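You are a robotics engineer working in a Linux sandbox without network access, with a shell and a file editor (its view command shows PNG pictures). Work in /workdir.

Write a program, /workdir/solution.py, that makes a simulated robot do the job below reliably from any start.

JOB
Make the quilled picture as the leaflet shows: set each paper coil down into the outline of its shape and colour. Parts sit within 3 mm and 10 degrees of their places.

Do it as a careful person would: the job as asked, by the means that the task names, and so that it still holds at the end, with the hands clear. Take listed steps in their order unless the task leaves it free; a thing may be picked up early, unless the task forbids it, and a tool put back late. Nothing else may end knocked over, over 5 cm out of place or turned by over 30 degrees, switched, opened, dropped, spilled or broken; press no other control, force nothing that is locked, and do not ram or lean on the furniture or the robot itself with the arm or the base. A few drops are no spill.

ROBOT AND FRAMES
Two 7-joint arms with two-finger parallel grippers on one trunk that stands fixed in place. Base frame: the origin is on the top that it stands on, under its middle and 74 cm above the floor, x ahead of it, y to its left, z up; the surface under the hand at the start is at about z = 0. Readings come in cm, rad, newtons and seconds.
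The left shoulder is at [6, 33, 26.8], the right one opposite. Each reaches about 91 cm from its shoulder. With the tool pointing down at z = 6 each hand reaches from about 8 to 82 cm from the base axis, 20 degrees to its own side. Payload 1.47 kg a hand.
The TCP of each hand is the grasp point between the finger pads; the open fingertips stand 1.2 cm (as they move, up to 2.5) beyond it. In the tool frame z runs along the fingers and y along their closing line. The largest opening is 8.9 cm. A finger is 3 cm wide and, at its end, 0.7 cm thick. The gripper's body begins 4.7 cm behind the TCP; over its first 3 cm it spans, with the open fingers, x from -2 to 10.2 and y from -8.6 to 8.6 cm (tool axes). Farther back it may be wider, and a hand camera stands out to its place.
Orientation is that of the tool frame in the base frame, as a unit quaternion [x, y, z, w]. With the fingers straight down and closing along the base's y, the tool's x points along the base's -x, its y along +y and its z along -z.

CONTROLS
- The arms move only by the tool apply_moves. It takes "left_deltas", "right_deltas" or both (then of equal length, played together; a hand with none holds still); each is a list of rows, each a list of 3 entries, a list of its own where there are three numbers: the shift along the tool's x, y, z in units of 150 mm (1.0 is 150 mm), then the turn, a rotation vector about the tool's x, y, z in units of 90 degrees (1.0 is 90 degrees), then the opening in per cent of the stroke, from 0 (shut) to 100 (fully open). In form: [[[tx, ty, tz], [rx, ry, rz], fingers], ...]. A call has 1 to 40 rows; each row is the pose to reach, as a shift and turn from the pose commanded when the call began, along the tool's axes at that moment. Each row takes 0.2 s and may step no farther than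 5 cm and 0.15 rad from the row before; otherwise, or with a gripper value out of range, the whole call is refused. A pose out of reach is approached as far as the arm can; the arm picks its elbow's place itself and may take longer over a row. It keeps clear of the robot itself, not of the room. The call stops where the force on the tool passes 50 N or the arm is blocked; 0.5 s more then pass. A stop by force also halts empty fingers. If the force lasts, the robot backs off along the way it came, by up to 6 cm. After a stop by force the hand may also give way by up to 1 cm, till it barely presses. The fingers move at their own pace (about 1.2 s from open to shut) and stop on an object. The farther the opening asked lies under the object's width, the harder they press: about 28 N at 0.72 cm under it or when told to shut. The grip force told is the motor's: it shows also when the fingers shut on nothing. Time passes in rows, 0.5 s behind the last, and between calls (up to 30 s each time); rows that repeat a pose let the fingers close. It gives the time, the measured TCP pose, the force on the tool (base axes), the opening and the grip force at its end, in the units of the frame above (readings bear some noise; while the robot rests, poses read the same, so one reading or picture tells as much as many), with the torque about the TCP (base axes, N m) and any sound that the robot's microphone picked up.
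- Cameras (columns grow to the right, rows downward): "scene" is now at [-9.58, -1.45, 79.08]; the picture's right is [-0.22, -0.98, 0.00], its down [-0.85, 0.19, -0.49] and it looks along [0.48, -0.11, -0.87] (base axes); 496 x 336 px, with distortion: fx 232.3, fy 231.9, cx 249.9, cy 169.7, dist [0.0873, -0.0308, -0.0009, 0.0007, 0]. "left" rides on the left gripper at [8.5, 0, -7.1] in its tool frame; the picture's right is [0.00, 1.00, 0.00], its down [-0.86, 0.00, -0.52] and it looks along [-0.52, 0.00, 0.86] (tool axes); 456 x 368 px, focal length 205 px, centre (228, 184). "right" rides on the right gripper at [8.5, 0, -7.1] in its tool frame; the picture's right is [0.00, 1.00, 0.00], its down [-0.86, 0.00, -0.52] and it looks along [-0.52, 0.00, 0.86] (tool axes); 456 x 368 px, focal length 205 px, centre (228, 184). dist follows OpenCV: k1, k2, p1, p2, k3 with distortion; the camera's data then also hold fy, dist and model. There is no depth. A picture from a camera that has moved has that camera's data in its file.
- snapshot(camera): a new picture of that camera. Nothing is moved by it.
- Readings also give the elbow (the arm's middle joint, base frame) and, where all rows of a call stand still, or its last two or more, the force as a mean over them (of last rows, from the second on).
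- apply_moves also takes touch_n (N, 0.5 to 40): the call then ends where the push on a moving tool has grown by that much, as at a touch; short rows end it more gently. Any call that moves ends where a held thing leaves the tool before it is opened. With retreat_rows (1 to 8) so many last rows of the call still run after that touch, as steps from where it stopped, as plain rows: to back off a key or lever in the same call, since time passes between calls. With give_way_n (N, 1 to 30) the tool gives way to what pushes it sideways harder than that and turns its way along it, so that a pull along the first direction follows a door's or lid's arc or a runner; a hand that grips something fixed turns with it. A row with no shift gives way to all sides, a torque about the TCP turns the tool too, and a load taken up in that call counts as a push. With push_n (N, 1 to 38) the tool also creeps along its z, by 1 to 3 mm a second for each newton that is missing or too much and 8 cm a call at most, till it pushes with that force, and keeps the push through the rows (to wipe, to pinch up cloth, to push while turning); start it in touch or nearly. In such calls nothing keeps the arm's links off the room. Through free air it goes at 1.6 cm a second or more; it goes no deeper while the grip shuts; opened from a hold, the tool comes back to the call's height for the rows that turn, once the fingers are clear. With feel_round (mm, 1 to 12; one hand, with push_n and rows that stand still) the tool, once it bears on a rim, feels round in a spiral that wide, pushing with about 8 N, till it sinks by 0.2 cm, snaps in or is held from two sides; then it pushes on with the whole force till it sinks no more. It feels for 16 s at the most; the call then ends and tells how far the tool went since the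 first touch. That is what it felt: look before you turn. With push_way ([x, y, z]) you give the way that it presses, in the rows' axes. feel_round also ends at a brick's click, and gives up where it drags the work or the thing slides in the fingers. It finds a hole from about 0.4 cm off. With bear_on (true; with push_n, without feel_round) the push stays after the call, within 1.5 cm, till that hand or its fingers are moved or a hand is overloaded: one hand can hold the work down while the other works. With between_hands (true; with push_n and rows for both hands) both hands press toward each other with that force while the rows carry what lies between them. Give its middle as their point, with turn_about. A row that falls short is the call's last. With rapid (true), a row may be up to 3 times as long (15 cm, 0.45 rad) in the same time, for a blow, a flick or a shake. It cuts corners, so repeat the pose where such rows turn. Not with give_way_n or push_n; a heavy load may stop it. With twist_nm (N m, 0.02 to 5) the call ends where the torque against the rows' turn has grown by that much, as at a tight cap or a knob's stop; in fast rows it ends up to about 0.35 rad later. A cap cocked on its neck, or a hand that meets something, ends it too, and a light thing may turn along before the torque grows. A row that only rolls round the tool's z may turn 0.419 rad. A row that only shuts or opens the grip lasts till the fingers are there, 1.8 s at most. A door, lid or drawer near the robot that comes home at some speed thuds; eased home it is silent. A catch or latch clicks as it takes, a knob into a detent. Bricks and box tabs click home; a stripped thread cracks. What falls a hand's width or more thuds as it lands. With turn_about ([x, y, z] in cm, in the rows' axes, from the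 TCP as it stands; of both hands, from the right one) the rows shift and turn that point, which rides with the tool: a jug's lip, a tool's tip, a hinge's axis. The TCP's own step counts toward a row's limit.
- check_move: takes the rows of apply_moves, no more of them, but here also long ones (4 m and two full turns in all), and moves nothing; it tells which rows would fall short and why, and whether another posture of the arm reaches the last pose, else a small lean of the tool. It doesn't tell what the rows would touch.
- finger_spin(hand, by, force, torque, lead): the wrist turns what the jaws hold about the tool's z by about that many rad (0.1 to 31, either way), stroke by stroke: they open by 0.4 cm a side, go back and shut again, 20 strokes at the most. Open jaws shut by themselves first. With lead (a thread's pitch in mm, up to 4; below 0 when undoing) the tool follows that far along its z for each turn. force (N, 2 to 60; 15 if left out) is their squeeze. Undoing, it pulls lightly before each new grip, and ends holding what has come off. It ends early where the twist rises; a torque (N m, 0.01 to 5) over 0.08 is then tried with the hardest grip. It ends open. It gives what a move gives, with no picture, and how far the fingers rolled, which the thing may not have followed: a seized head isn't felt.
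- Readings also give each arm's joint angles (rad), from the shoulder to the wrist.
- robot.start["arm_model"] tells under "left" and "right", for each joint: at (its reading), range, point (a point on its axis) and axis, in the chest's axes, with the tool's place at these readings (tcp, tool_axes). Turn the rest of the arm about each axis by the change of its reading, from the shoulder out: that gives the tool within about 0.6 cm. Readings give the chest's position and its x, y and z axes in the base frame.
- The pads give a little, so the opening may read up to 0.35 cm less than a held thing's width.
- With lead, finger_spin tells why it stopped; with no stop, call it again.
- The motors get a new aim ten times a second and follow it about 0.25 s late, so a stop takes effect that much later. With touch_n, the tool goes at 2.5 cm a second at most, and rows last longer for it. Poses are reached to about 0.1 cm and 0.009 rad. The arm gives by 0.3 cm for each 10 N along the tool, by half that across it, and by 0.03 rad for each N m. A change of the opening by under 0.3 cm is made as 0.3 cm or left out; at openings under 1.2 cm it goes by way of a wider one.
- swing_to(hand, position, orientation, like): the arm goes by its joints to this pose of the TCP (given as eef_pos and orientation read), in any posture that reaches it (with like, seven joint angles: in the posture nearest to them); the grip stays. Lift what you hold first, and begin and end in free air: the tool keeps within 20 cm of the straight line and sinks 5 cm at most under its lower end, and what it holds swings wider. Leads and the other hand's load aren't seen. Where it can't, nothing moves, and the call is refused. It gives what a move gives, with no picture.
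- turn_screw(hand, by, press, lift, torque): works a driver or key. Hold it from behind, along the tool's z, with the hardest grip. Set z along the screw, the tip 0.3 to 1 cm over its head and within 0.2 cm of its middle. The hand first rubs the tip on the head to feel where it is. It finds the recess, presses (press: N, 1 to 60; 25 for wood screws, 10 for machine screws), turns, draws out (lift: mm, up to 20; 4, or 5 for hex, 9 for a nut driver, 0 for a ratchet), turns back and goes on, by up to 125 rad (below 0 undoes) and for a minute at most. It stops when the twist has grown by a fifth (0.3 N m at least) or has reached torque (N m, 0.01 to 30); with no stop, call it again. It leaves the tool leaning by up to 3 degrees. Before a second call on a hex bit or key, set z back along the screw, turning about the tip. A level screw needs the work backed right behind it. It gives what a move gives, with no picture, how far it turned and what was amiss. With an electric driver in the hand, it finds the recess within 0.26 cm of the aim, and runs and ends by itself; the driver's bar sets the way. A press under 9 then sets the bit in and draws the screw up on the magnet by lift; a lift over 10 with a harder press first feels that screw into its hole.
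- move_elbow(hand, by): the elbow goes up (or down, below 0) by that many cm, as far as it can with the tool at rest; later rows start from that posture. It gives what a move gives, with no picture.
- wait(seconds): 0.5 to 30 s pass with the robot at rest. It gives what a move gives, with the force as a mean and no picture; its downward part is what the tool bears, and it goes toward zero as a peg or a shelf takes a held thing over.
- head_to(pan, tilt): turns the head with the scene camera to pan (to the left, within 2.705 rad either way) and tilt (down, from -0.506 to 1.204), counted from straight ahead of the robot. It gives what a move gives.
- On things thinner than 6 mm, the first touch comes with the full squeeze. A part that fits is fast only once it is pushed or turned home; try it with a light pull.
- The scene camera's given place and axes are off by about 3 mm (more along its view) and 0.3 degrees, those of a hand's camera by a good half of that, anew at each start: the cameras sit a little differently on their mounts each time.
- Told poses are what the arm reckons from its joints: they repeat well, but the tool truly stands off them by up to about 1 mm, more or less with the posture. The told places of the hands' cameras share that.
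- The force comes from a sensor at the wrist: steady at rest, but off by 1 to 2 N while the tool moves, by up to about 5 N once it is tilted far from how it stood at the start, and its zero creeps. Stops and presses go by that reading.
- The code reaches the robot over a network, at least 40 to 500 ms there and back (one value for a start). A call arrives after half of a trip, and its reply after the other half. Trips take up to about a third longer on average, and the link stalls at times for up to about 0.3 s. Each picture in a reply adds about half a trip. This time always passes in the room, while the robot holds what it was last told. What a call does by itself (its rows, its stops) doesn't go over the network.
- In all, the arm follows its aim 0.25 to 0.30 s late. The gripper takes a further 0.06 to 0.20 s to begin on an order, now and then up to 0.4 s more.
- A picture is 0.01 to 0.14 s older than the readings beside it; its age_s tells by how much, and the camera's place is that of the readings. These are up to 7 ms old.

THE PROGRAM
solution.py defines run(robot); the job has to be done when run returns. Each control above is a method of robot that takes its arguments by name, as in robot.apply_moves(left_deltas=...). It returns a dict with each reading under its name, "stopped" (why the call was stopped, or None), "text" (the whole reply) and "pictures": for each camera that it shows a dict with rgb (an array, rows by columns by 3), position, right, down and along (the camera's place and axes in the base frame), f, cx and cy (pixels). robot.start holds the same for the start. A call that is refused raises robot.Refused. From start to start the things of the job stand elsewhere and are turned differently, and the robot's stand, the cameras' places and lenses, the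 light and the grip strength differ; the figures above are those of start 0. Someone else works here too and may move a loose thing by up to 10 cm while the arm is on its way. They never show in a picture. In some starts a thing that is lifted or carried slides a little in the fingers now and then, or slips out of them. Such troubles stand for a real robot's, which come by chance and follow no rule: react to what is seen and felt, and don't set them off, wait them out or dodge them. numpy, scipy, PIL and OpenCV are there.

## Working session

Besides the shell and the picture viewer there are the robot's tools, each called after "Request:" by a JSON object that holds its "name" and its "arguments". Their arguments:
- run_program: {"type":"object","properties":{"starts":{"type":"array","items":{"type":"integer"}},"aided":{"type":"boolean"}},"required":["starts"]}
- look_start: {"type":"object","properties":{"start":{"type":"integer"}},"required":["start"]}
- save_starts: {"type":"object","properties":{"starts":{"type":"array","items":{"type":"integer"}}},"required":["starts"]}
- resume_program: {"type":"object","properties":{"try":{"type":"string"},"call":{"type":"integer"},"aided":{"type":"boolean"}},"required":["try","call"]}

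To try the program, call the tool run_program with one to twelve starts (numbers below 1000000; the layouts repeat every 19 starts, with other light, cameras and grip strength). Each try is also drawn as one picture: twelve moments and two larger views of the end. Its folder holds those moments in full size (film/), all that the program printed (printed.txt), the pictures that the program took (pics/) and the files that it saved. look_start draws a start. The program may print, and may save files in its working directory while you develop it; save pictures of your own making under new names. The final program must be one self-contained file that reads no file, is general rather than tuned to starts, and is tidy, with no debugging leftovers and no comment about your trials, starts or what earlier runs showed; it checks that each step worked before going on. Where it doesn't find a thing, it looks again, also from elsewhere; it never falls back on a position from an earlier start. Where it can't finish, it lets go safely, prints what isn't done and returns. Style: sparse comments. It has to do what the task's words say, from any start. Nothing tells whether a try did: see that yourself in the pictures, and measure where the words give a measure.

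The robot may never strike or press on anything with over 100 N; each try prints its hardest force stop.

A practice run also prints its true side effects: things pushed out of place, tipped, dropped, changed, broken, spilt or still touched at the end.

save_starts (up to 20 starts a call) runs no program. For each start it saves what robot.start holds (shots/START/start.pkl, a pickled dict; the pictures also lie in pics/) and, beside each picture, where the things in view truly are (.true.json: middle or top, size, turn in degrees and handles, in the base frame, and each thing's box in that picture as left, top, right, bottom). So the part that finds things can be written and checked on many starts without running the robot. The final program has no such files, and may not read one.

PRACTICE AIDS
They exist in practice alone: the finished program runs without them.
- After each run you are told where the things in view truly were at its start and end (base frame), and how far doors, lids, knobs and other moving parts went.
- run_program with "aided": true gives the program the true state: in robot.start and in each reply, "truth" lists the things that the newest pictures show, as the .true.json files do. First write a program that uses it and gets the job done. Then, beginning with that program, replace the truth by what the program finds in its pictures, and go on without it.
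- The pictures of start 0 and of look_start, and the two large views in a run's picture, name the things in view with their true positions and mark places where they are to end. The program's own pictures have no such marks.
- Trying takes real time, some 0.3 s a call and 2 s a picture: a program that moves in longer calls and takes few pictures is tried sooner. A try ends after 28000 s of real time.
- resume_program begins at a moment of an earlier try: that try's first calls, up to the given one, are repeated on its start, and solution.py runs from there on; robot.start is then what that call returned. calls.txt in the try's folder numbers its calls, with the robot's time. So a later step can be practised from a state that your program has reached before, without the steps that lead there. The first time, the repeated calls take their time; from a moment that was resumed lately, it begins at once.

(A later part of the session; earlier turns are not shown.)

```bash
cd /workdir; ls; wc -l src/*.py; cat build.py; cat dev_tail.py; cat devlog.py; cat exp4.py
```

```text
ba.pkl
ba.py
base.py
build.py
c1.pkl
c2.pkl
cal0.pkl
dev.py
dev_tail.py
devlog.py
exp1.py
exp2.py
exp3.py
exp4.py
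explore1.py
explore2.py
explore3.py
explore4.py
explore5.py
f.sh
geo.py
hover.pkl
kin.py
lib.py
moves.pkl
nog.pkl
pics
runs
scene19.pkl
shots
slid.pkl
solution.py
src
src_011
src_013
src_v1
start0
t1.py
t10.py
t11.py
t12.py
t13.py
t14.py
t15.py
t16.py
t17.py
t18.py
t19.py
t2.py
t20.py
t21.py
t22.py
t23.py
t24.py
t25.py
t26.py
t27.py
t28.py
t29.py
t3.py
t30.py
t31.py
t32.py
t33.py
t34.py
t35.py
t36.py
t37.py
t38.py
t39.py
t4.py
t40.py
t41.py
t42.py
t43.py
t44.py
t45.py
t46.py
t47.py
t48.py
t49.py
t5.py
t50.py
t51.py
t52.py
t53.py
t54.py
t55.py
t56.py
t57.py
t58.py
t6.py
t7.py
t8.py
t9.py
tr.sh
v
  174 src/a_kit.py
  417 src/b_vision.py
  149 src/c_spot.py
  172 src/d_table.py
  260 src/e_hand.py
  233 src/f_plan.py
  408 src/g_job.py
 1813 total
import sys,glob
s=''.join(open(f).read().rstrip('\n')+'\n\n\n' for f in sorted(glob.glob('/workdir/src/[a-z]_*.py'))).rstrip('\n')+'\n'
for f in sys.argv[1:]: s+='\n\n'+open(f).read()
open('/workdir/solution.py','w').write(s); compile(s,'solution.py','exec'); print(len(s.splitlines()),'lines')
import time,re,traceback
def _trace(cls,name,fmt):
    f=getattr(cls,name)
    def g(self,*a,**k):
        t0=time.process_time(); r=f(self,*a,**k); m=fmt(self,r,*a,**k); dt=time.process_time()-t0
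        if m: _say(f'{name} {m}')
        return r
    setattr(cls,name,g)
_LINES=[]
def _say(m,loud=False):
    s=f'[{len(ROBOT.log)-1} {ROBOT.t:.0f}s] {m}'; _LINES.append(s)
    if loud: print(s)
def _coils(T): return ' '.join(f'{c.colour[:2]}({c.pose[0,3]:.0f},{c.pose[1,3]:.0f})'+('L' if lean(c.pose)>.5 else '') for c in T.coils)
def _prep(j,r):
    T=j.table; s=f'board {T.board[:2,3]} {math.degrees(heading(T.board)):.1f} tray {T.tray[:2,3]} {math.degrees(heading(T.tray)):.1f} coils {len(T.coils)} '+_coils(T)
    ROBOT.cal={h.side:(h.white,h.correction) for h in j.hands}; ROBOT.cal['table']=(T.board,T.tray); pickle.dump(ROBOT.cal,open('cal.pkl','wb'))
    return s+''.join(f'\n    {h.side} {twist(h.correction)*10} {h.white}' for h in j.hands)
_trace(Job,'prepare',_prep)
_trace(Job,'grip',lambda j,r,g:f"{r} {g.hand.side} {g.coil.colour} at {g.coil.pose[:3,3]} tilt {math.degrees(lean(g.coil.pose)):.0f} sc {g.coil.score:.2f} cost {g.cost:.1f} lean {math.degrees(lean(g.tool)):.0f} turn {math.degrees(g.hand.turn(g.tool)):.0f} w {g.width:.2f}/{g.hand.width:.2f} F {g.hand.squeeze}"+(f" exact {g.hand.hold.exact} d {twist(inverse(g.hold)@g.hand.hold.pose)*10}" if r else ' FAILED'))
_trace(Job,'set_down',lambda j,r,h:f"{h.side} {h.pose[:3,3]} lean {math.degrees(lean(h.pose)):.0f}")
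_trace(Job,'search',lambda j,r,c:f"SEARCH {c} -> {_coils(j.table)}")
_trace(Job,'examine',lambda j,r,c,p:f"EXAMINE {c} {p}")
_trace(Table,'locate',lambda t,r,v,c,p:f"{c} "+(f"{r.pose[:3,3]} tilt {math.degrees(lean(r.pose)):.0f} yaw {math.degrees(heading(r.pose)):.0f} agree {r.score:.2f}" if r else 'NONE'))
_trace(Table,'vacant',lambda t,r,i,v:f"VACANT {i}" if r else '')
_trace(Job,'inspect',lambda j,r:f"filled {len(j.table.filled)}")
_trace(Job,'see_board',lambda j,r,h,v:'UNSEEN' if r is None and j.table.on_board(v.tool[:3,3],-1) else '')
_trace(Job,'still_holds',lambda j,r,h:'' if r else f"LOST {h.pose[:3,3]}")
_trace(Job,'insert',lambda j,r,h,g:f"{r} {h.hold.colour} dz {h.pose[2,3]-g[2,3]:.2f} at {g[:2,3]}"+('' if r else ' MISS'))
_trace(Job,'seated',lambda j,r,h,t:'' if r else 'NOT SEATED')
_trace(Job,'choose',lambda j,r,c,b:'' if r else 'NO GRASP '+' '.join(f'{x.colour} {x.pose[:3,3]}' for x in c))
_trace(Hand,'could_travel',lambda h,r,*a:'' if r else 'no '+ROBOT.log[-1][2]['text'][:200].replace('\n',' '))
_trace(Hand,'travel',lambda h,r,e:'' if r else f"SHORT {h.side} {e[:3,3]} {h.pose[:3,3]} {ROBOT.log[-1][2]['text'][:200]!r}")
_disp=displacement
def displacement(a,b,c,T):
    s,m=_disp(a,b,c,T)
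    if np.abs(s).max()>0.07 or m<0.5: _say(f'displacement {c} {s} {m:.2f}'+(' SLID' if np.abs(s).max()>0.07 or m<.25 else ''))
    return s,m
_run=run
def run(robot):
    global ROBOT
    ROBOT=Logged(robot); t0=time.process_time()
    try: _run(ROBOT)
    except Exception: _LINES.append(traceback.format_exc()); print('CRASH',traceback.format_exc()[-300:])
    finally:
        ROBOT.save(); press=''
        for i,(n,kw,r) in enumerate(ROBOT.log):
            if n=='swing_to': _LINES.append(f'[{i}] swing {kw["hand"]} like {np.round(kw["like"],2)} -> {r[kw["hand"]+"_joint angles"]} from {ROBOT.log[i-1][2].get(kw["hand"]+"_joint angles")}')
            m=re.search(r'hardest press[^\n]*',r.get('text',''))
            if m and m.group(0)!=press: press=m.group(0); _LINES.append(f'[{i}] PRESS {press[:160]}')
        cal=getattr(ROBOT,'cal',None); el=[(-carry(inverse(cal['table'][1]),r[s+'_elbow'])[1],i) for i,(n,kw,r) in enumerate(ROBOT.log) for s in ('right',) if cal and s+'_elbow' in r]
        if el: _LINES.append(f'[0] elbow {max(el)}')
        open('trace.txt','w').write('\n'.join(_LINES)+'\n')
        keys=('FAILED','SEARCH','EXAMINE','LOST','MISS','NOT SEATED','NO GRASP','SHORT','SLID','set_down','] swing','PRESS','VACANT','UNSEEN','DROP')
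        print({k:n for k in keys if (n:=sum(k in l for l in _LINES))},f'sim {ROBOT.t:.0f}s cpu {time.process_time()-t0:.0f}s calls {len(ROBOT.log)}')
import pickle
np.set_printoptions(precision=2,suppress=True,linewidth=200)
class Logged:
    def __init__(s,robot): s._r=robot; s.start=robot.start; s.Refused=robot.Refused; s.log=[('start',{},robot.start)]; s.t=0
    def __getattr__(s,n):
        def f(**kw):
            try: r=getattr(s._r,n)(**kw)
            except s.Refused as e:
                _say(f'REFUSED {n} {e}',True); raise
            s.log.append((n,kw,r)); s.t=r.get('time',s.t)
            if r.get('stopped') and 'as was asked' not in str(r['stopped']): _say(f"STOP {n} {r['stopped']}",True)
            return r
        return f
    def save(s): pickle.dump(s.log,open('log.pkl','wb'))
_travel=Hand.travel; _DROPS={'rng':None,'n':0}
def _dropping(self,end):
    if _DROPS['rng'] is None: _DROPS['rng']=np.random.default_rng(int(abs(self.robot.start['left_eef_pos'][0]*1000+self.robot.start['right_eef_pos'][1]*77)))
    rng=_DROPS['rng']
    if self.hold and apart(self.pose,end)>5 and _DROPS['n']<8 and rng.random()<0.33:
        _DROPS['n']+=1; poses=self.route(self.pose,end,False)
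        if self.strain(self.joints,poses)<0 and len(poses)<40:
            k=min(len(poses)-1,int(len(poses)*rng.uniform(0.25,1.15))); rows=self.rows(poses+[poses[-1]]*3)[:40]
            for r in rows[k:]: r[2]=100*(self.width+0.9)/STROKE
            self.read(self.robot.apply_moves(**{self.side+'_deltas':rows})); self.set_opening(self.opening)
            _say(f'DROP {self.hold.colour} at {poses[k][:3,3]}')
    return _travel(self,end)
Hand.travel=_dropping
```

```bash
cd /workdir; cat src/g_job.py
```

```text
# ---------------------------------------------------------------- the job

# Places to look from: x and y in the tray's frame, height, and the direction in which the camera stands out (degrees).
VIEWPOINTS = ((0, 22, 15, 90), (9, 10, 14, 180), (-8, 24, 16, 0), (-13, 8, 16, 0), (0, 0, 13, 90), (-6, 40, 18, 0),
              (4, 38, 16, -90), (10, 26, 16, 180))
PARKING = (3, 38, 15, 90)
HEAD_POSES = ((0.0, 1.05), (0.45, 1.0), (-0.45, 1.0), (0.0, 0.75))
IN_HAND = (0.15, 0.05, 0.02, 1e-4, 1e-4, 0.08)
TILTED = (0.15, 0.1, 0.2, 0.03, 0.1, 0.15)
NUDGES = ((0, 0), (-0.07, 0), (0, 0.07), (0, -0.07), (0.07, 0))


class Stuck(Exception):
    pass


class Hold:
    """A coil between the fingers: its pose in the tool frame, whether that is exact, and its latest picture."""

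    def __init__(self, colour, pose, exact, view):
        self.colour, self.pose, self.exact, self.view = colour, pose, exact, view
        self.solid = carry(pose, prism(colour))

    def slid(self, view):
        before, self.view = self.view, view.from_tool()
        shift, match = displacement(before, self.view, self.colour, self.pose)
        return np.abs(shift).max() > 0.07 or match < 0.3

    def put_down(self, tool):
        """The coil as it will rest on the mat when let go with the tool in this pose."""
        T = tool @ self.pose
        if by_faces(self.pose):
            return Coil(self.colour, T, 0.0, 0.1)
        return Coil(self.colour, flat(T[0, 3], T[1, 3], MAT_Z + COIL_HEIGHT / 2, heading(T)), 30.0)


class Job:
    def __init__(self, robot):
        self.robot = robot
        self.table = Table(None, None)
        self.hands = [Hand(robot, side, self.table) for side in ('left', 'right')]
        self.misses = Counter()

    def over_tray(self, hand, x, y, z, yaw):
        """A tool pose given in the tray's frame, mirrored for the right hand."""
        position = carry(self.table.tray, (x, hand.sign * y, z))
        return hand.fitted(position, np.clip(wrap(hand.sign * math.radians(yaw) - hand.bearing(position)), -2.4, 2.4))

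    def park(self, hand):
        for _ in range(3):
            if hand.parked:
                return
            hand.parked = hand.travel(self.over_tray(hand, *PARKING))
        if not hand.parked:
            raise Stuck(f'the {hand.side} hand does not get out of the way')

    def make_room(self, hand):
        """Only one hand at a time works over the tray."""
        self.park(self.hands[hand is self.hands[0]])
        hand.parked = False

    def hand_for(self, point):
        return max(self.hands, key=lambda hand: hand.across(point) + 2 * CROSSING * (not hand.parked))

    # ------------------------------------------------------------ finding things

    def find_board(self):
        picture = self.robot.start['pictures']['scene']
        for pan, tilt in HEAD_POSES + ((None, None),):
            view = View(picture, np.median(picture['rgb']))
            board, _ = search_board(view, (33, 0), 28, 0.35, np.radians(np.arange(0, 360, 5)))
            board, match = search_board(view, board[:2, 3], 1.5, 0.2, fan(board, 4, 1))
            white = canvas_white(view, board)
            if match > 0.4 and white is not None:
                self.table.board, self.table.tray = board, search_tray(View(picture, white), board)
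                return
            if pan is not None:
                self.robot.head_to(pan=pan, tilt=tilt)
                picture = self.robot.snapshot(camera='scene')['pictures']['scene']
        raise Stuck('the board is not in sight')

    def calibrate(self, hand):
        """Learns the hand camera's colours and true place from pictures of the board all round."""
        shots = []
        turns = np.radians([-135, -45, 45, 135]) * (-1 if hand.turn(hand.pose) > 0 else 1)
        for turn in np.r_[turns, turns[::-1] * 0.8, turns * 0.6]:
            hand.travel(hand.fitted(self.table.board[:3, 3] + (0, 0, 9.5), turn))
            picture = hand.snapshot()
            view = View(picture, np.median(picture['rgb']), opening=hand.width)
            board = track_board(view, self.table.board)
            white = canvas_white(view, board)
            if white is None:
                continue
            view = View(picture, white, opening=hand.width)
            board = fit_board(view, board, view.cover((), 3))
            if board is not None:
                self.table.board = level(board)
                shots = [shot for shot in shots if apart(shot[3], board) < 1.2] + [(picture, white, view, board)]
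            if len(shots) == 4:
                pictures, whites, views, boards = zip(*shots)
                hand.white = np.median(whites, 0)
                hand.correction, self.table.board = fit_mount(views, boards)
                return [View(picture, hand.white, hand.correction, hand.width) for picture in pictures]
        raise Stuck(f'the {hand.side} camera does not make out the board')

    def prepare(self):
        self.find_board()
        views = []
        for hand in self.hands:
            hand.opening = 3.0
        for hand in self.hands:
            self.make_room(hand)
            views += self.calibrate(hand)
            hand.travel(self.over_tray(hand, *VIEWPOINTS[0]))
            views.append(hand.look())
            self.park(hand)
            views.append(hand.look())
        self.table.tray = fit_tray(views, self.table.tray)
        for view in views:
            self.table.update(view)

    def see_board(self, hand, view):
        """The board's exact pose in a picture taken over it, or None; follows the board if it has been moved."""
        table = self.table
        held = [carry(view.tool, hand.hold.solid)] if hand.hold else []
        board = fit_board(view, table.board, table.screen(view, held))
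        if board is None and table.on_board(view.tool[:3, 3]):
            before, table.board = table.board, track_board(view, table.board)
            board = fit_board(view, table.board, table.screen(view, held))
            table.board = before
        if board is not None:
            table.board = level(board)
        return board

    def look(self, hand):
        view = hand.look()
        self.see_board(hand, view)
        self.table.update(view, [carry(view.tool, hand.hold.solid)] if hand.hold else [])
        return view

    def look_round(self, hand, point, height):
        """Three pictures of a place from different sides."""
        self.make_room(hand)
        hand.opening, views = 7.0, []
        for turn in np.array([-1.7, 0, 1.7]) * (-1 if hand.turn(hand.pose) > 0 else 1):
            hand.travel(hand.fitted(np.r_[point[:2], height], turn))
            views.append(self.look(hand))
        return views

    def examine(self, colour, point):
        """Finds out how a coil lies that is not standing plainly on the mat, somewhere near a point."""
        for _ in range(3):
            coil = self.table.locate(self.look_round(self.hand_for(point), point, 9.5), colour, point)
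            if coil is None or apart(coil.pose, rigid(point)) < 4:
                return
            coil.doubt()
            point = coil.pose[:3, 3]

    def wanted(self, colours):
        """Loose coils to take next: any that lie on the board come before those of these colours."""
        coils = [coil for coil in self.table.coils if len(coil.failed) < 6]
        return ([coil for coil in coils if self.table.on_board(coil.pose[:3, 3]) and coil.distance < 25]
                or [coil for coil in coils if coil.colour in colours])

    def search(self, colours):
        for hand in sorted(self.hands, key=lambda hand: hand.parked):
            self.make_room(hand)
            hand.opening = 6.0
            for viewpoint in VIEWPOINTS:
                hand.travel(self.over_tray(hand, *viewpoint))
                self.look(hand)
                if self.wanted(colours):
                    return
        for colour, x in itertools.product(colours, (-6, 6)):
            if not self.wanted(colours):
                self.examine(colour, carry(self.table.board, (x, 0, 0)))

    # ------------------------------------------------------------ picking

    def choose(self, coils, barred):
        """The best grip that the arm can reach without meeting the robot itself."""
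        planner = Planner(self.table)
        for _ in range(40):
            grasp = planner.grasp(coils, self.hands, barred)[0]
            if grasp is None:
                break
            self.make_room(grasp.hand)
            nearest = min(apart(grasp.tool, rigid(hand.shoulder)) for hand in self.hands)
            if (lean(grasp.tool) < 0.02 and nearest > 25) or grasp.hand.could_travel(backed_off(grasp.tool), grasp.tool):
                return grasp
            barred.append(grasp.tool)
        return None

    def pick(self, colours):
        """Takes up a loose coil; gives the hand that holds it, or None."""
        table, barred, seen = self.table, [], None
        for _ in range(16):
            if not self.wanted(colours):
                self.search(colours)
            coils = self.wanted(colours)
            if not coils:
                return None
            doubtful = [coil for coil in coils if table.doubtful(coil)]
            if doubtful:
                self.examine(doubtful[0].colour, doubtful[0].pose[:3, 3])
                continue
            if any(self.topple(coil) for coil in coils if coil.lying and coil.examined):
                continue
            neighbours = [other for other in table.coils if 0 < apart(other.pose, coils[0].pose) < 5]
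            grasp = self.choose(coils, barred) or self.choose(neighbours, barred)
            if grasp is None:
                coil = coils[0]
                coil.failed += [coil.pose] * 2
                coil.doubt()
                continue
            hand, coil, above = grasp.hand, grasp.coil, backed_off(grasp.tool)
            offset = twist(inverse(hand.pose) @ above)
            hand.opening = grasp.opening
            if seen == (hand, coil) and np.linalg.norm(offset[:3]) < 1.3 and np.linalg.norm(offset[3:]) < 0.3:
                if self.grip(grasp):
                    return hand
                coil.failed.append(grasp.tool)
                coil.examined = False
            if not hand.travel(above):
                barred.append(grasp.tool)
            view = self.look(hand)
            seen = (hand, coil) if coil.examined or coil.view is view else None
            if not seen:
                coil.doubt()
        return None

    def topple(self, coil):
        """Tips a lying coil over onto a face, if there is room for that; tells whether it tried."""
        plan = len(coil.failed) != 2 and Planner(self.table).toppling(coil, self.hands)
        if not plan:
            return False
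        hand, path = plan
        self.make_room(hand)
        hand.opening = NARROW
        if hand.travel(backed_off(path[0])):
            hand.play(line(hand.pose, path[0], 0.8) + path, touch_n=6)
            hand.slide(backed_off(hand.pose))
        coil.failed.append(path[0])
        coil.doubt()
        return True

    def grip(self, grasp):
        hand, coil = grasp.hand, grasp.coil
        above, near = backed_off(grasp.tool), grasp.tool @ rigid((0, 0, -1.4))
        hand.play(line(hand.pose, above, 0.7) + line(above, near, 1.5) + line(near, grasp.tool, 0.5), touch_n=6)
        if np.linalg.norm(hand.pose[:3, 3] - grasp.tool[:3, 3]) < 0.35:
            hand.set_opening(grasp.width - 0.4)
            while not grasp.plain and not hand.grips() and hand.opening > min(KINDS[coil.colour].width, COIL_HEIGHT) - 0.4:
                hand.set_opening(hand.opening - 0.5)
            if hand.grips():
                view = hand.look().from_tool()
                guess = settled(inverse(hand.pose) @ coil.pose)
                guess[1, 3] = grasp.hold[1, 3]
                pose, agree = fit_coil([view], coil.colour, guess, IN_HAND if grasp.plain else TILTED, reaches=(3, 1.5, 1.5))
                exact = grasp.plain and agree > 0.45 and abs(hand.width - grasp.width) < 0.2
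                hand.hold = Hold(coil.colour, pose, exact, view)
                self.table.coils.remove(coil)
                return True
            hand.set_opening(grasp.opening)
        hand.slide(backed_off(hand.pose))
        return False

    # ------------------------------------------------------------ putting down

    def still_holds(self, hand):
        """If the coil has left the fingers, looks for it where it fell."""
        if hand.grips():
            return True
        colour, hand.hold = hand.hold.colour, None
        self.examine(colour, hand.pose[:3, 3])
        return False

    def let_go(self, hand, spare):
        hand.set_opening(hand.width + spare)
        hand.hold = None
        near = hand.pose @ rigid((0, 0, -1.0))
        hand.play(line(hand.pose, near, 0.5) + line(near, backed_off(hand.pose), 1.5))

    def place(self, hand):
        """Sets the held coil into an outline; where that can't be done from this grip, stands it on the mat."""
        table, hold = self.table, hand.hold
        for _ in range(7):
            target = hold.exact and Planner(table).target(hand, hold.colour, hold.pose, hand.width, hand.pose)
            if not target:
                break
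            hand.travel(raised(table.board @ target.rest @ inverse(hold.pose), 2.4))
            if not self.still_holds(hand):
                return
            view = hand.look()
            if hold.slid(view):
                break
            board = self.see_board(hand, view)
            if board is None:
                hand.travel(raised(hand.pose, 5.0))
                view = hand.look()
                board = self.see_board(hand, view)
            if board is None or apart(board @ target.rest, view.tool @ hold.pose) > 1.0:
                continue
            rest = level(board) @ target.rest
            rest[:3, 3] = (board @ target.rest)[:3, 3]
            nudge = carry(board @ seat(target.outline), NUDGES[self.misses[target.outline] % len(NUDGES)] + (0,))
            down = self.insert(hand, rigid(nudge - rest[:3, 3]) @ rest @ inverse(hold.pose))
            if down and self.seated(hand, target):
                self.let_go(hand, RELEASE)
                table.filled.add(target.outline)
                if table.vacant(target.outline, [self.look(hand)]):
                    table.filled.remove(target.outline)
                    self.examine(hold.colour, rest[:3, 3])
                return
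            self.misses[target.outline] += 1
            hand.slide(raised(hand.pose, 1.2), 0.6)
            if down:
                break
        self.set_down(hand)

    def insert(self, hand, goal):
        """Lowers the coil into the outline; tells whether it went all the way down."""
        high, low, rim = raised(goal, hand.pose[2, 3] - goal[2, 3]), raised(goal, 1.0), raised(goal, 0.8)
        hand.play(line(hand.pose, high, 0.5) + line(high, low, 0.5), touch_n=5)
        if not hand.stopped:
            hand.play([low, rim] + line(rim, raised(goal, -0.15), 0.12), touch_n=4)
        return hand.pose[2, 3] - goal[2, 3] < 0.22 and hand.grips()

    def seated(self, hand, target):
        """Whether the coil has come down inside its outline without tipping or sliding in the fingers."""
        view = hand.look()
        self.see_board(hand, view)
        inside = apart(self.table.board @ target.rest, view.tool @ hand.hold.pose) < 0.3
        return not hand.hold.slid(view) and inside

    def set_down(self, hand):
        table, hold = self.table, hand.hold
        for _ in range(3):
            if not self.still_holds(hand):
                return
            goal = Planner(table).spot(hand, self.hands)
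            if goal is None:
                raise Stuck('the mat has no free place')
            coil = hold.put_down(goal)
            arrived = hand.travel(raised(goal, max(4.0, TRAVEL_Z - goal[2, 3])))
            if not self.still_holds(hand):
                return
            self.look(hand)
            if arrived and all(apart(other.pose, coil.pose) > 4.0 for other in table.coils):
                break
        near = raised(goal, 1.6)
        hand.play(line(hand.pose, near, 1.2) + line(near, raised(goal, -0.5), 0.17), touch_n=4)
        self.let_go(hand, 1.0)
        table.coils.append(coil)

    # ------------------------------------------------------------ the whole picture

    def do_step(self, step):
        for _ in range(6 + 4 * sum(len(self.table.empty_outlines(colour)) for colour in step)):
            colours = [colour for colour in step if self.table.empty_outlines(colour)]
            hand = colours and self.pick(colours)
            if not hand:
                return
            if hand.hold.colour in colours:
                self.place(hand)
            else:
                self.set_down(hand)

    def inspect(self):
        """Looks the picture over; outlines that have lost their coil count as empty again."""
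        centre = self.table.board[:3, 3]
        views = self.look_round(self.hand_for(centre), centre, 12.0)
        self.table.filled -= {index for index in self.table.filled if self.table.vacant(index, views)}

    def make_picture(self):
        self.prepare()
        for _ in range(3):
            for step in LEAFLET_STEPS:
                self.do_step(step)
            self.inspect()
            if len(self.table.filled) == len(OUTLINES):
                return
            for coil in self.table.coils:
                coil.failed = coil.failed[-2:]

    def clear_hands(self):
        for hand in sorted(self.hands, key=lambda hand: hand.hold is None):
            if hand.hold:
                try:
                    self.set_down(hand)
                except (Stuck, self.robot.Refused):
                    hand.play(line(hand.pose, raised(hand.pose, 3.0 - hand.pose[2, 3]), 0.4), touch_n=4)
                    self.let_go(hand, 1.0)
            if self.table.tray is not None:
                with contextlib.suppress(Stuck, self.robot.Refused):
                    self.park(hand)


def run(robot):
    job = Job(robot)
    try:
        job.make_picture()
    except (Stuck, robot.Refused) as reason:
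        print('Stopped early:', reason)
    finally:
        job.clear_hands()
    empty = [OUTLINES[i][0] for i in range(len(OUTLINES)) if i not in job.table.filled]
    print('Not done, these outlines are still empty: ' + ', '.join(empty) if empty else 'All coils sit in their outlines.')
```

```bash
cd /workdir; cat src/e_hand.py src/f_plan.py
```

```text
# ---------------------------------------------------------------- the hands

STROKE = 8.87
TRAVEL_Z, SWING_Z = 7.8, 12.5
UPPER_ARM, FOREARM, WRIST_OFFSET, WRIST_LENGTH = 29.77, 35.11, 7.6, 24.67
NEAREST_WRIST, FARTHEST_WRIST = 14.0, 63.3
WRIST_TURN = math.radians(152)
ELBOW_ROOM = 49.5
POINT_DOWN = np.diag([1.0, -1.0, -1.0, 1.0])


def tool_pose(position, yaw, tilt=(0, 0)):
    """The tool pointing down with its camera toward yaw, then tilted by a level rotation vector."""
    return rigid(position, (tilt[0], tilt[1], 0)) @ rigid(turn=(0, 0, yaw)) @ POINT_DOWN


def yaw_and_tilt(tool):
    axis = np.cross((0, 0, -1), tool[:3, 2])
    tilt = unit(axis) * math.atan2(np.linalg.norm(axis), -tool[2, 2])
    return heading(rigid(turn=-tilt) @ tool), tilt[:2]


def backed_off(tool):
    """The tool drawn back along its own axis to the travel height."""
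    return tool @ rigid((0, 0, min(-2.0, (TRAVEL_Z - tool[2, 3]) / tool[2, 2])))


def line(start, end, step):
    shift, turn = np.split(twist(inverse(start) @ end), 2)
    count = max(1, math.ceil(np.linalg.norm(shift) / step), math.ceil(np.linalg.norm(turn) / 0.1))
    return [start @ rigid(shift * k / count, turn * k / count) for k in range(1, count + 1)]


def body_points(opening):
    """Points over the lower faces of the camera, the finger links and the gripper's body, in the tool frame."""
    faces = ((7, 10.4, 2.2, -4.5), (-2.2, 2.2, 4.4 + opening / 2, -3.5), (-4, 4, 5.5, -7))
    return np.array([(x, y, z) for x0, x1, half, z in faces for x in np.linspace(x0, x1, 3) for y in np.linspace(-half, half, 7)])


def hand_corners(opening):
    """Outermost points of the camera, the finger links, the body, the wrist and the fingertips, in the tool frame."""
    links, tips = 4.4 + opening / 2, 0.7 + opening / 2
    return np.vstack([box(7, 10.4, -2.2, 2.2, -4.5, -8), box(-2.2, 2.2, -links, links, -3.5, -8),
                      box(-4, 4, -5.5, 5.5, -7, -15), box(-6, 6, -6, 6, -20, -32), box(-1.5, 1.5, -tips, tips, 0, 2.5)])


def finger_points(opening):
    """Points over the end faces of both fingers and of their thicker roots, in the tool frame."""
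    tip = fingertip(opening)
    across = [(0.0, tip), (0.35, tip), (0.7, tip), (1.0, tip - 1.5), (1.3, tip - 1.5), (2.6, tip - 3.2)]
    half = np.array([(x, opening / 2 + y, z) for x in np.linspace(-1.5, 1.5, 13) for y, z in across])
    return np.vstack([half, half * (1, -1, 1)])


class Arm:
    """The chain of joints, to foresee how the arm will move."""

    def __init__(self, start, side):
        model = start['arm_model'][side]
        self.readings, self.axes = np.array(model['at']), unit(model['axis'])
        self.points = np.add(model['point'], start['chest position'])
        self.tool = rigid(np.add(model['tcp'], start['chest position']))
        self.tool[:3, :3] = Rotation.from_matrix(np.transpose(model['tool_axes'])).as_matrix()

    def posture(self, joints):
        """The tool's pose, and a point on each joint's axis with that axis."""
        T, points, axes = np.eye(4), [], []
        for point, axis, angle in zip(self.points, self.axes, joints - self.readings):
            points.append(carry(T, point))
            axes.append(T[:3, :3] @ axis)
            T = T @ rigid(point, axis * angle) @ rigid(-point)
        return T @ self.tool, np.array(points), np.array(axes)

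    def follow(self, joints, poses, roll=None):
        """Joint angles along the poses, each by the least change; roll is the angle to bring the upper arm's own turn to."""
        track = [np.array(joints, float)]
        free = np.array([1, 1, roll is None, 1, 1, 1, 1])
        for k, goal in enumerate(poses):
            joints = track[-1].copy()
            if roll is not None:
                joints[2] += (roll - joints[2]) / (len(poses) - k)
            for share in (0.5, 1.0):
                tool, points, axes = self.posture(joints)
                J = np.vstack([np.cross(axes, tool[:3, 3] - points).T / 100, axes.T]) * free
                error = np.r_[(goal[:3, 3] - tool[:3, 3]) / 100, twist(goal @ inverse(tool))[3:]]
                joints += share * J.T @ np.linalg.solve(J @ J.T + 1e-5 * np.eye(6), error)
            track.append(joints)
        return track[1:]


class Hand:
    def __init__(self, robot, side, table):
        self.robot, self.side, self.table = robot, side, table
        self.arm = Arm(robot.start, side)
        self.sign = 1 if side == 'left' else -1
        self.shoulder = np.array([6.0, 33.0 * self.sign, 26.8])
        self.correction, self.white = np.eye(4), None
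        self.bias = np.zeros(3)
        self.opening = STROKE
        self.hold, self.parked = None, False
        self.read(robot.start)

    def read(self, reply):
        self.pose = rigid(self.bias + reply[self.side + '_eef_pos'],
                          Rotation.from_quat(reply[self.side + '_orientation']).as_rotvec())
        self.width, self.squeeze = reply[self.side + '_gripper_width'], reply[self.side + '_grip_force']
        self.joints = reply[self.side + '_joint angles']
        self.stopped = reply['stopped']

    def snapshot(self):
        return self.robot.snapshot(camera=self.side)['pictures'][self.side]

    def look(self):
        view = View(self.snapshot(), self.white, self.correction, self.width)
        self.bias += 0.4 * np.clip(view.tool[:3, 3] - self.pose[:3, 3], -0.2, 0.2)
        self.pose = view.tool
        return view

    def grips(self):
        return self.squeeze > 4 and self.width > self.opening + 0.1

    # ------------------------------------------------------------ where the arm can go

    def bearing(self, point):
        return math.atan2(point[1] - self.shoulder[1], point[0] - self.shoulder[0])

    def across(self, point):
        """How far a point lies from the tray's middle toward this hand's own side."""
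        return self.sign * carry(inverse(self.table.tray), point)[1]

    def turn(self, tool):
        """The wrist's turn: zero where the camera stands on the side away from the shoulder."""
        return wrap(yaw_and_tilt(tool)[0] - self.bearing(tool[:3, 3]))

    def wrist(self, tool):
        """The wrist joint's direction and distance from the arm's upright axis, and its height over the shoulder."""
        flange = tool[:3, 3] - WRIST_LENGTH * tool[:3, 2] - self.shoulder
        way = unit(flange * (1, 1, 0))
        slope = math.atan2(-tool[:3, 2] @ way, -tool[2, 2])
        return way, flange @ way - WRIST_OFFSET * math.cos(slope), flange[2] + WRIST_OFFSET * math.sin(slope)

    def stretch(self, tool):
        return math.hypot(*self.wrist(tool)[1:])

    def cramped(self, tool):
        """By how much the tool is so near the shoulder that the arm folds up or puts its elbow to the right-hand wall."""
        way, radius, height = self.wrist(tool)
        span = math.hypot(radius, height)
        bend = math.acos(np.clip((UPPER_ARM ** 2 + span ** 2 - FOREARM ** 2) / (2 * UPPER_ARM * span), -1, 1))
        elbow = self.shoulder + UPPER_ARM * math.sin(math.atan2(radius, height) - bend) * way
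        return max(NEAREST_WRIST - radius, self.toward_wall(elbow))

    def toward_wall(self, elbow):
        return -self.sign * self.across(elbow) - ELBOW_ROOM

    def strain(self, joints, poses):
        """By how much the elbow would come too near the wall on a route, or the upper arm or the wrist turn too far."""
        return max(max(self.toward_wall(self.arm.posture(q)[1][3]) - 0.7, 10 * (abs(q[2]) - 1.0), 10 * (abs(q[6]) - 2.95))
                   for q in self.arm.follow(joints, poses))

    def reaches(self, tool, opening):
        return (abs(self.turn(tool)) <= WRIST_TURN and self.across(tool[:3, 3]) < 53 and self.stretch(tool) <= FARTHEST_WRIST
                and self.table.overhang(carry(tool, hand_corners(opening))) <= 0
                and max(self.cramped(tool), self.cramped(backed_off(tool))) <= 0)

    def fitted(self, position, turn, tilt=(0, 0), tight=-1.5, room=0.7):
        """The tool at this place and wrist turn, moved out from the shoulder and back from the leaflet as needed."""
        corners = hand_corners(max(self.opening, self.width))
        for _ in range(8):
            bearing = self.bearing(position)
            pose = tool_pose(position, bearing + turn, tilt)
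            out, back = np.clip([self.cramped(pose) - tight, self.table.overhang(carry(pose, corners)) + room], 0, 4)
            if max(out, back) < 0.01:
                break
            position = position + out * np.array([math.cos(bearing), math.sin(bearing), 0]) - back * self.table.tray[:3, 0]
        return pose

    def path(self, start, end):
        """Poses from start to end that unwind the wrist the right way and bend round the shoulder and the leaflet."""
        corners = hand_corners(max(self.opening, self.width))
        ends = np.array([np.r_[T[:3, 3], self.turn(T), yaw_and_tilt(T)[1], self.cramped(T),
                               -self.table.overhang(carry(T, corners))] for T in (start, end)])
        poses = []
        for t in np.linspace(0, 1, 61):
            state = ends[0] + t * (ends[1] - ends[0])
            spare = min(1.0, 8 * t, 8 * (1 - t))
            poses.append(self.fitted(state[:3], state[3], state[4:6], max(state[6], 0) - 1.3 * spare,
                                     min(state[7], 0) + 0.7 * spare))
        return poses

    def could_travel(self, end, last):
        dense = self.path(raised(self.pose, max(0.0, TRAVEL_Z - self.pose[2, 3])), end)
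        reply = self.robot.check_move(**{self.side + '_deltas': self.rows(dense[10::10] + [last])})
        return 'every row is in reach' in reply['text']

    # ------------------------------------------------------------ moving

    def rows(self, poses):
        back = inverse(self.pose)
        rows, last = [], np.zeros(3)
        for pose in poses:
            step = twist(back @ pose)
            other_way = step[3:] - 2 * np.pi * unit(step[3:])
            last = min(step[3:], other_way, key=lambda turn: np.linalg.norm(turn - last))
            rows.append([(step[:3] / 15).tolist(), (last / (np.pi / 2)).tolist(), 100 * self.opening / STROKE])
        return rows

    def play(self, poses, **options):
        for k in range(0, len(poses), 40):
            self.read(self.robot.apply_moves(**{self.side + '_deltas': self.rows(poses[k:k + 40])}, **options))
            if self.stopped:
                break

    def slide(self, end, step=1.5):
        self.play(line(self.pose, end, step))

    def set_opening(self, opening):
        self.opening = float(np.clip(opening, 0, STROKE))
        self.play([self.pose])

    def route(self, start, end, quick):
        poses = []
        if start[2, 3] < TRAVEL_Z - 0.3:
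            poses = line(start, raised(start, TRAVEL_Z - start[2, 3]), 1.4)
            start = poses[-1]
            poses.append(start)
        dense = self.path(start, end)
        steps = np.array([twist(inverse(a) @ b) for a, b in zip(dense, dense[1:])])
        effort = np.maximum(np.linalg.norm(steps[:, :3], axis=1) / 4.4,
                            np.linalg.norm(steps[:, 3:], axis=1) / (0.24 if quick else 0.135))
        done = np.r_[0, np.cumsum(effort + 1e-6)]
        ease = min(0.35, done[-1] / 3)
        marks = np.r_[np.linspace(ease, done[-1] - ease, math.ceil(done[-1] - 2 * ease) + 1), done[-1]]
        for place in np.interp(marks, done, np.arange(len(dense))):
            k = min(int(place), len(steps) - 1)
            poses.append(dense[k] @ rigid(*np.split(steps[k] * (place - k), 2)))
        return poses

    def straighten(self, end):
        """Swings the elbow, which drifts aside as the hand moves about, to where the way to a pose strains the arm least."""
        place = np.r_[self.pose[:2, 3], max(self.pose[2, 3], SWING_Z)]
        ways = [self.route(self.pose, self.fitted(place, self.turn(self.pose), tight=-out), False) for out in (3, 6, 9)]
        self.play(min(ways, key=lambda way: round(max(0.0, self.strain(self.joints, way)), 1)))
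        pose = self.fitted(self.pose[:3, 3], np.clip(self.sign * self.joints[6], -2.2, 2.2), tight=-3.0)
        way, onward = line(self.pose, pose, 2.0) + [pose] * 8, self.route(pose, end, True)
        postures = [self.arm.follow(self.joints, way, roll)[-1] for roll in np.arange(-0.6, 0.61, 0.2)]
        like = min(postures, key=lambda q: max(self.strain(q, [pose] + onward), -3.0) + abs(q[2]))
        with contextlib.suppress(self.robot.Refused):
            self.read(self.robot.swing_to(hand=self.side, position=pose[:3, 3].tolist(), like=like.tolist(),
                                          orientation=Rotation.from_matrix(pose[:3, :3]).as_quat().tolist()))

    def travel(self, end):
        """Rises clear of the coils and goes to a pose at or above the travel height; tells whether it got there."""
        quick = self.hold is None
        near = np.abs(twist(inverse(self.pose) @ end) / (3, 3, 3, 0.3, 0.3, 0.3)).max() < 1
        if not near and self.strain(self.joints, self.route(self.pose, end, quick)) > 0:
            self.straighten(end)
        self.play(self.route(self.pose, end, quick), rapid=quick)
        miss = twist(inverse(self.pose) @ end)
        return np.linalg.norm(miss[:3]) < 0.8 and np.linalg.norm(miss[3:]) < 0.06
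# ---------------------------------------------------------------- choosing a grip

Grasp = namedtuple('Grasp', 'cost coil hand tool width opening hold plain')
Target = namedtuple('Target', 'cost outline rest')
RELEASE, NARROW = 0.45, 1.3
LEAST_GAP = 0.18
DETOUR_COST = 25.0
CROSSING = 14.0


def clearance(obstacles, tool, opening, but=None):
    points = carry(tool, finger_points(opening))
    return min(block.gap(points) for block in obstacles if but is None or block.owner is not but)


def tightness(gap):
    return 25 * max(0.0, 0.7 - gap) ** 2 + 40 * (gap < LEAST_GAP)


def nearby(obstacles, point):
    return [block for block in obstacles if block.gap(np.array([[point[0], point[1], -9.0]])) < 7]


def travel_cost(hand, start, end):
    return max(apart(start, end) / 22, abs(hand.turn(start) - hand.turn(end)) / 0.8)


def leaning(direction, degrees):
    return math.radians(degrees) * np.array([-math.sin(direction), math.cos(direction)])


def needed_lean(hand, point):
    """The least outward lean of the tool, in degrees, that keeps the wrist far enough from the arm's own base."""
    bearing = hand.bearing(point)
    for degrees in [0] + list(range(4, 40, 2)):
        tool = tool_pose(point, bearing, leaning(bearing, degrees)) @ rigid((0, 0, -2.4))
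        if max(hand.cramped(tool), hand.cramped(backed_off(tool))) < (-0.8 if degrees else 0.0):
            break
    return degrees


def by_faces(hold):
    return abs(hold[1, 2]) > 0.72


def settled(hold):
    """A coil's pose in the tool frame once the flat pads have squared it up."""
    axis = hold[:3, 2]
    return nudged(hold, np.r_[0, 0, 0, np.cross(axis, unit(axis * ((0, 1, 0) if by_faces(hold) else (1, 0, 1))))])


def approaches(coil, hand):
    """Attitudes of the tool, at the coil's place, with their costs."""
    point = coil.pose[:3, 3]
    bearing, least = hand.bearing(point), needed_lean(hand, point)
    along = math.atan2(coil.pose[1, 2], coil.pose[0, 2]) + np.pi / 2 if coil.lying else heading(coil.pose)
    for extra in (0, 6, 12) if least else (0,):
        for degrees in range(0, 360, 15):
            askew = degrees % 180 != 0 and (coil.lying or KINDS[coil.colour].form != 'round')
            yield tool_pose(point, along + math.radians(degrees), leaning(bearing, least + extra)), 2 * askew + extra / 2


def grasps(coil, hand):
    """Ways for the hand to take a coil by its upper part: by its walls or, if it is lying, by its faces."""
    bottom, top = coil.solid.reshape(2, -1, 3)
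    body = np.linspace(bottom, top, 9)
    shifts, depths = {0: 0, 0.5: 0.6, -0.5: 0.6, 0.95: 2.5, -0.95: 2.5}, {0.8: 0, 0.42: 5}
    if coil.examined:
        shifts, depths = shifts | {1.3: 8, -1.3: 8}, depths | {0.25: 12}
    if coil.lying:
        shifts, depths = shifts | {2.0: 10, -2.0: 10}, depths | {1.2: 2}
    for axes, cost in approaches(coil, hand):
        roll = abs(axes[:3, 1] @ coil.pose[:3, 2])
        roll = math.sqrt(max(0.0, 1 - roll ** 2)) if coil.lying else roll
        if roll > 0.72:
            continue
        rings = carry(inverse(axes), body)
        edge = np.array([ring[ring[:, 2].argmin()] for ring in rings[::8]]) if coil.lying else rings[-1]
        one, other = edge[edge[:, 1].argmin()], edge[edge[:, 1].argmax()]
        width = other[1] - one[1]
        turning = abs(other[0] - one[0]) > 0.2 * width
        plain = lean(axes) < 0.02 and not coil.examined and not turning
        cost += (15 if coil.examined else 40) * roll + 25 * turning + 4 * max(0.0, abs(hand.turn(axes)) - 2.2)
        cost += 8 * (width > max(KINDS[coil.colour].width, COIL_HEIGHT) + 0.4)
        for shift, depth in itertools.product(shifts, depths):
            x, z = (one[0] + other[0]) / 2 + shift, max(one[2], other[2]) + depth
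            between = rings[(rings[..., 2] < z + 0.1) & (np.abs(rings[..., 0] - x) < 1.7)]
            if len(between) < 6 or between[:, 2].min() > z - 0.2:
                continue
            span = np.r_[between[:, 1], one[1], other[1]]
            tool = axes @ rigid((x, (span.min() + span.max()) / 2, z - fingertip(width)))
            repeats = sum(apart(tool, old) < 1 and abs(wrap(heading(tool) - heading(old))) < 0.4 for old in coil.failed)
            hold = settled(inverse(tool) @ coil.pose)
            for spare, extra in ((1.1, 0), (0.6, 2.5)):
                yield Grasp(cost + shifts[shift] + depths[depth] + extra + 12 * repeats, coil, hand, tool, width,
                            np.ptp(span) + spare, hold, plain)


def topplings(coil):
    """Paths on which the narrowed fingers tip a lying coil over onto a face, each with the pose that it lands in."""
    floor, crest = coil.solid[:, 2].min(), np.mean([ring[ring[:, 2].argmax()] for ring in coil.solid.reshape(2, -1, 3)], 0)
    axis = math.atan2(coil.pose[1, 2], coil.pose[0, 2])
    for way, yaw in itertools.product((axis, axis + np.pi), (axis - np.pi / 2, axis + np.pi / 2)):
        edge = flat(crest[0], crest[1], floor, way) @ rigid((COIL_HEIGHT / 2, 0, 0))
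        touch = np.array([-COIL_HEIGHT, 0, crest[2] - floor - 0.45])
        arc = [touch - (0.5, 0, 0)] + [carry(rigid((0.1, 0, 0), (0, angle, 0)), touch) for angle in np.linspace(0, 1.2, 7)]
        yield ([tool_pose(carry(edge, point + (-NARROW / 2 - 0.7, 0, fingertip(NARROW))), yaw) for point in arc],
               edge @ rigid(turn=(0, np.pi / 2, 0)) @ inverse(edge) @ coil.pose)


def twins(colour):
    """Turns about its own axis after which a coil looks the same."""
    step = {'round': 20, 'leaf': 180, 'oval': 180}.get(KINDS[colour].form, 360)
    return [flat(0, 0, 0, math.radians(degrees)) for degrees in range(0, 360, step)]


def setting_poses(hold, opening):
    """Tool poses that put the held coil on the mat over the origin: upright first, then less and less so."""
    axis = hold.pose[:3, 2] * np.sign(hold.pose[:3, 2] @ (0.5, 0, -1))
    needed = 0.0 if by_faces(hold.pose) else math.acos(min(1.0, -axis[2]))
    for angle in [min(needed, 0.92)] + [angle for angle in (0.8, 0.65, 0.45, 0.25, 0.0) if angle < needed]:
        attitude = POINT_DOWN @ rigid(turn=angle * unit(np.cross(axis, (0, 0, -1))))
        bottom = carry(attitude, hold.solid)[:, 2].min()
        lowest = min(bottom, carry(attitude, finger_points(opening))[:, 2].min() - 0.1)
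        if bottom - lowest < 0.8 or angle == 0:
            yield rigid(np.r_[-carry(attitude, hold.pose[:3, 3])[:2], MAT_Z - lowest]) @ attitude


class Planner:
    """Weighs grips and outlines against each other for the table as it lies now; costs are roughly seconds."""

    def __init__(self, table):
        self.table = table
        self.obstacles = table.obstacles()
        self.round_outline = {}

    def has_room(self, hand, tool, opening):
        """Whether the arm reaches a pose with the hand's body and camera clear of all that is on the table."""
        points = carry(tool, body_points(opening))
        low = points[points[:, 2] < 5.0]
        return (not len(low) or min(block.gap(low) for block in self.obstacles) > 1.4) and hand.reaches(tool, opening)

    def target(self, hand, colour, hold, width, start):
        """The best empty outline for a coil held like this, or None."""
        options = []
        for index in self.table.empty_outlines(colour):
            rest = self.table.board @ seat(index)
            for twin in twins(colour):
                tool = rest @ twin @ inverse(hold)
                cost = travel_cost(hand, start, tool) + 4 * max(0.0, abs(hand.turn(tool)) - 2.2)
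                options.append((cost + 0.5 * max(0.0, hand.stretch(tool) - 56), index, twin, tool))
        best = None
        for cost, index, twin, tool in sorted(options, key=lambda option: option[0]):
            if best and cost >= best.cost:
                break
            if not hand.reaches(tool, width + RELEASE):
                continue
            if index not in self.round_outline:
                self.round_outline[index] = nearby(self.obstacles, tool[:3, 3])
            blocks = self.round_outline[index]
            gap = min(clearance(blocks, tool, width), clearance(blocks, tool, width + RELEASE))
            beside = [block for block in blocks if block.owner]
            cost += tightness(clearance(beside, tool, width + RELEASE)) if beside else 0
            if gap > LEAST_GAP and (not best or cost < best.cost):
                best = Target(cost, index, seat(index) @ twin)
        return best

    def grasp(self, coils, hands, barred=()):
        """The best grip on any of the coils, and whether it also serves to set the coil into an outline."""
        options = []
        for coil in coils:
            blocks = nearby(self.obstacles, coil.pose[:3, 3])
            for hand in hands:
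                if hand.across(coil.pose[:3, 3]) > -CROSSING:
                    options += [(g.cost + 3 * hand.parked + 0.6 * travel_cost(hand, hand.pose, g.tool), g, blocks)
                                for g in grasps(coil, hand)]
        best = (np.inf, None, False)
        for cost, g, blocks in sorted(options, key=lambda option: option[0]):
            if cost + 1 >= best[0]:
                break
            if any(apart(g.tool, T) < 2 and np.abs(g.tool - T)[:3, :3].max() < 0.08 for T in barred):
                continue
            gap = min(clearance(blocks, g.tool, opening, g.coil) for opening in (g.width, g.opening))
            if gap > -0.2 and self.has_room(g.hand, g.tool, g.opening):
                target = g.plain and self.target(g.hand, g.coil.colour, g.hold, g.width, g.tool)
                cost += tightness(gap) + (target.cost if target else DETOUR_COST)
                best = min(best, (cost, g, bool(target)), key=lambda option: option[0])
        return best[1:]

    def toppling(self, coil, hands):
        """A hand and a path that tip over a coil which lies flat on its side with room round it, or None."""
        if lean(coil.pose) < 1.4 or self.table.on_board(coil.pose[:3, 3]):
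            return None
        blocks = [block for block in nearby(self.obstacles, coil.pose[:3, 3]) if block.owner is not coil]
        options = []
        for (path, landed), hand in itertools.product(topplings(coil), hands):
            room = min(block.gap(carry(landed, prism(coil.colour)) + (0, 0, 0.5)) for block in blocks)
            gap = min(clearance(blocks, tool, NARROW) for tool in path)
            if (min(room, gap) > 0.5 and hand.across(coil.pose[:3, 3]) > -CROSSING
                    and all(hand.reaches(tool, NARROW) for tool in (path[0], path[-1]))):
                options.append((3 * hand.parked + travel_cost(hand, hand.pose, path[0]), hand, path))
        return min(options, key=lambda option: option[0])[1:] if options else None

    def free_places(self, hand):
        blocks = [block for block in self.obstacles if block.top > MAT_Z + 0.1]
        options = []
        for x, y in itertools.product(np.arange(-11, 11.1, 1.5), np.arange(-36, 36.1, 1.5)):
            point = carry(self.table.tray, (x, y, 0))
            room = min(block.gap(point[None] - (0, 0, 9)) for block in blocks)
            if room > 3.3 and hand.sign * y > -CROSSING and hand.cramped(tool_pose(point + (0, 0, TRAVEL_Z), 0)) < -1.5:
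                cost = apart(rigid(point), hand.pose) / 20 + 1.5 * max(0.0, 5 - room) + max(0.0, abs(y) - 22) / 8
                options.append((cost, point))
        return [point for _, point in sorted(options, key=lambda option: option[0])]

    def spot(self, hand, hands):
        """A tool pose that puts the held coil on a free part of the mat, handy for what comes next; or None."""
        hold, places = hand.hold, self.free_places(hand)
        for setting in setting_poses(hold, hand.width + 1):
            options = []
            for point in places:
                tools = [flat(*point, math.radians(degrees)) @ setting for degrees in range(0, 360, 30)]
                for tool in sorted(tools, key=lambda tool: abs(hand.turn(tool) - 0.6 * hand.turn(hand.pose))):
                    inward = tool[:3, 2] @ hand.wrist(tool)[0]
                    if inward < 0.35 - 0.9 * (lean(tool) > 0.6) and self.has_room(hand, tool, hand.width + 1):
                        options.append(tool)
                        coil = hold.put_down(tool)
                        if self.toppling(coil, hands) if coil.lying else self.grasp([coil], hands)[1]:
                            return tool
                if len(options) > 60:
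                    break
            if options:
                return options[0]
        return None
```

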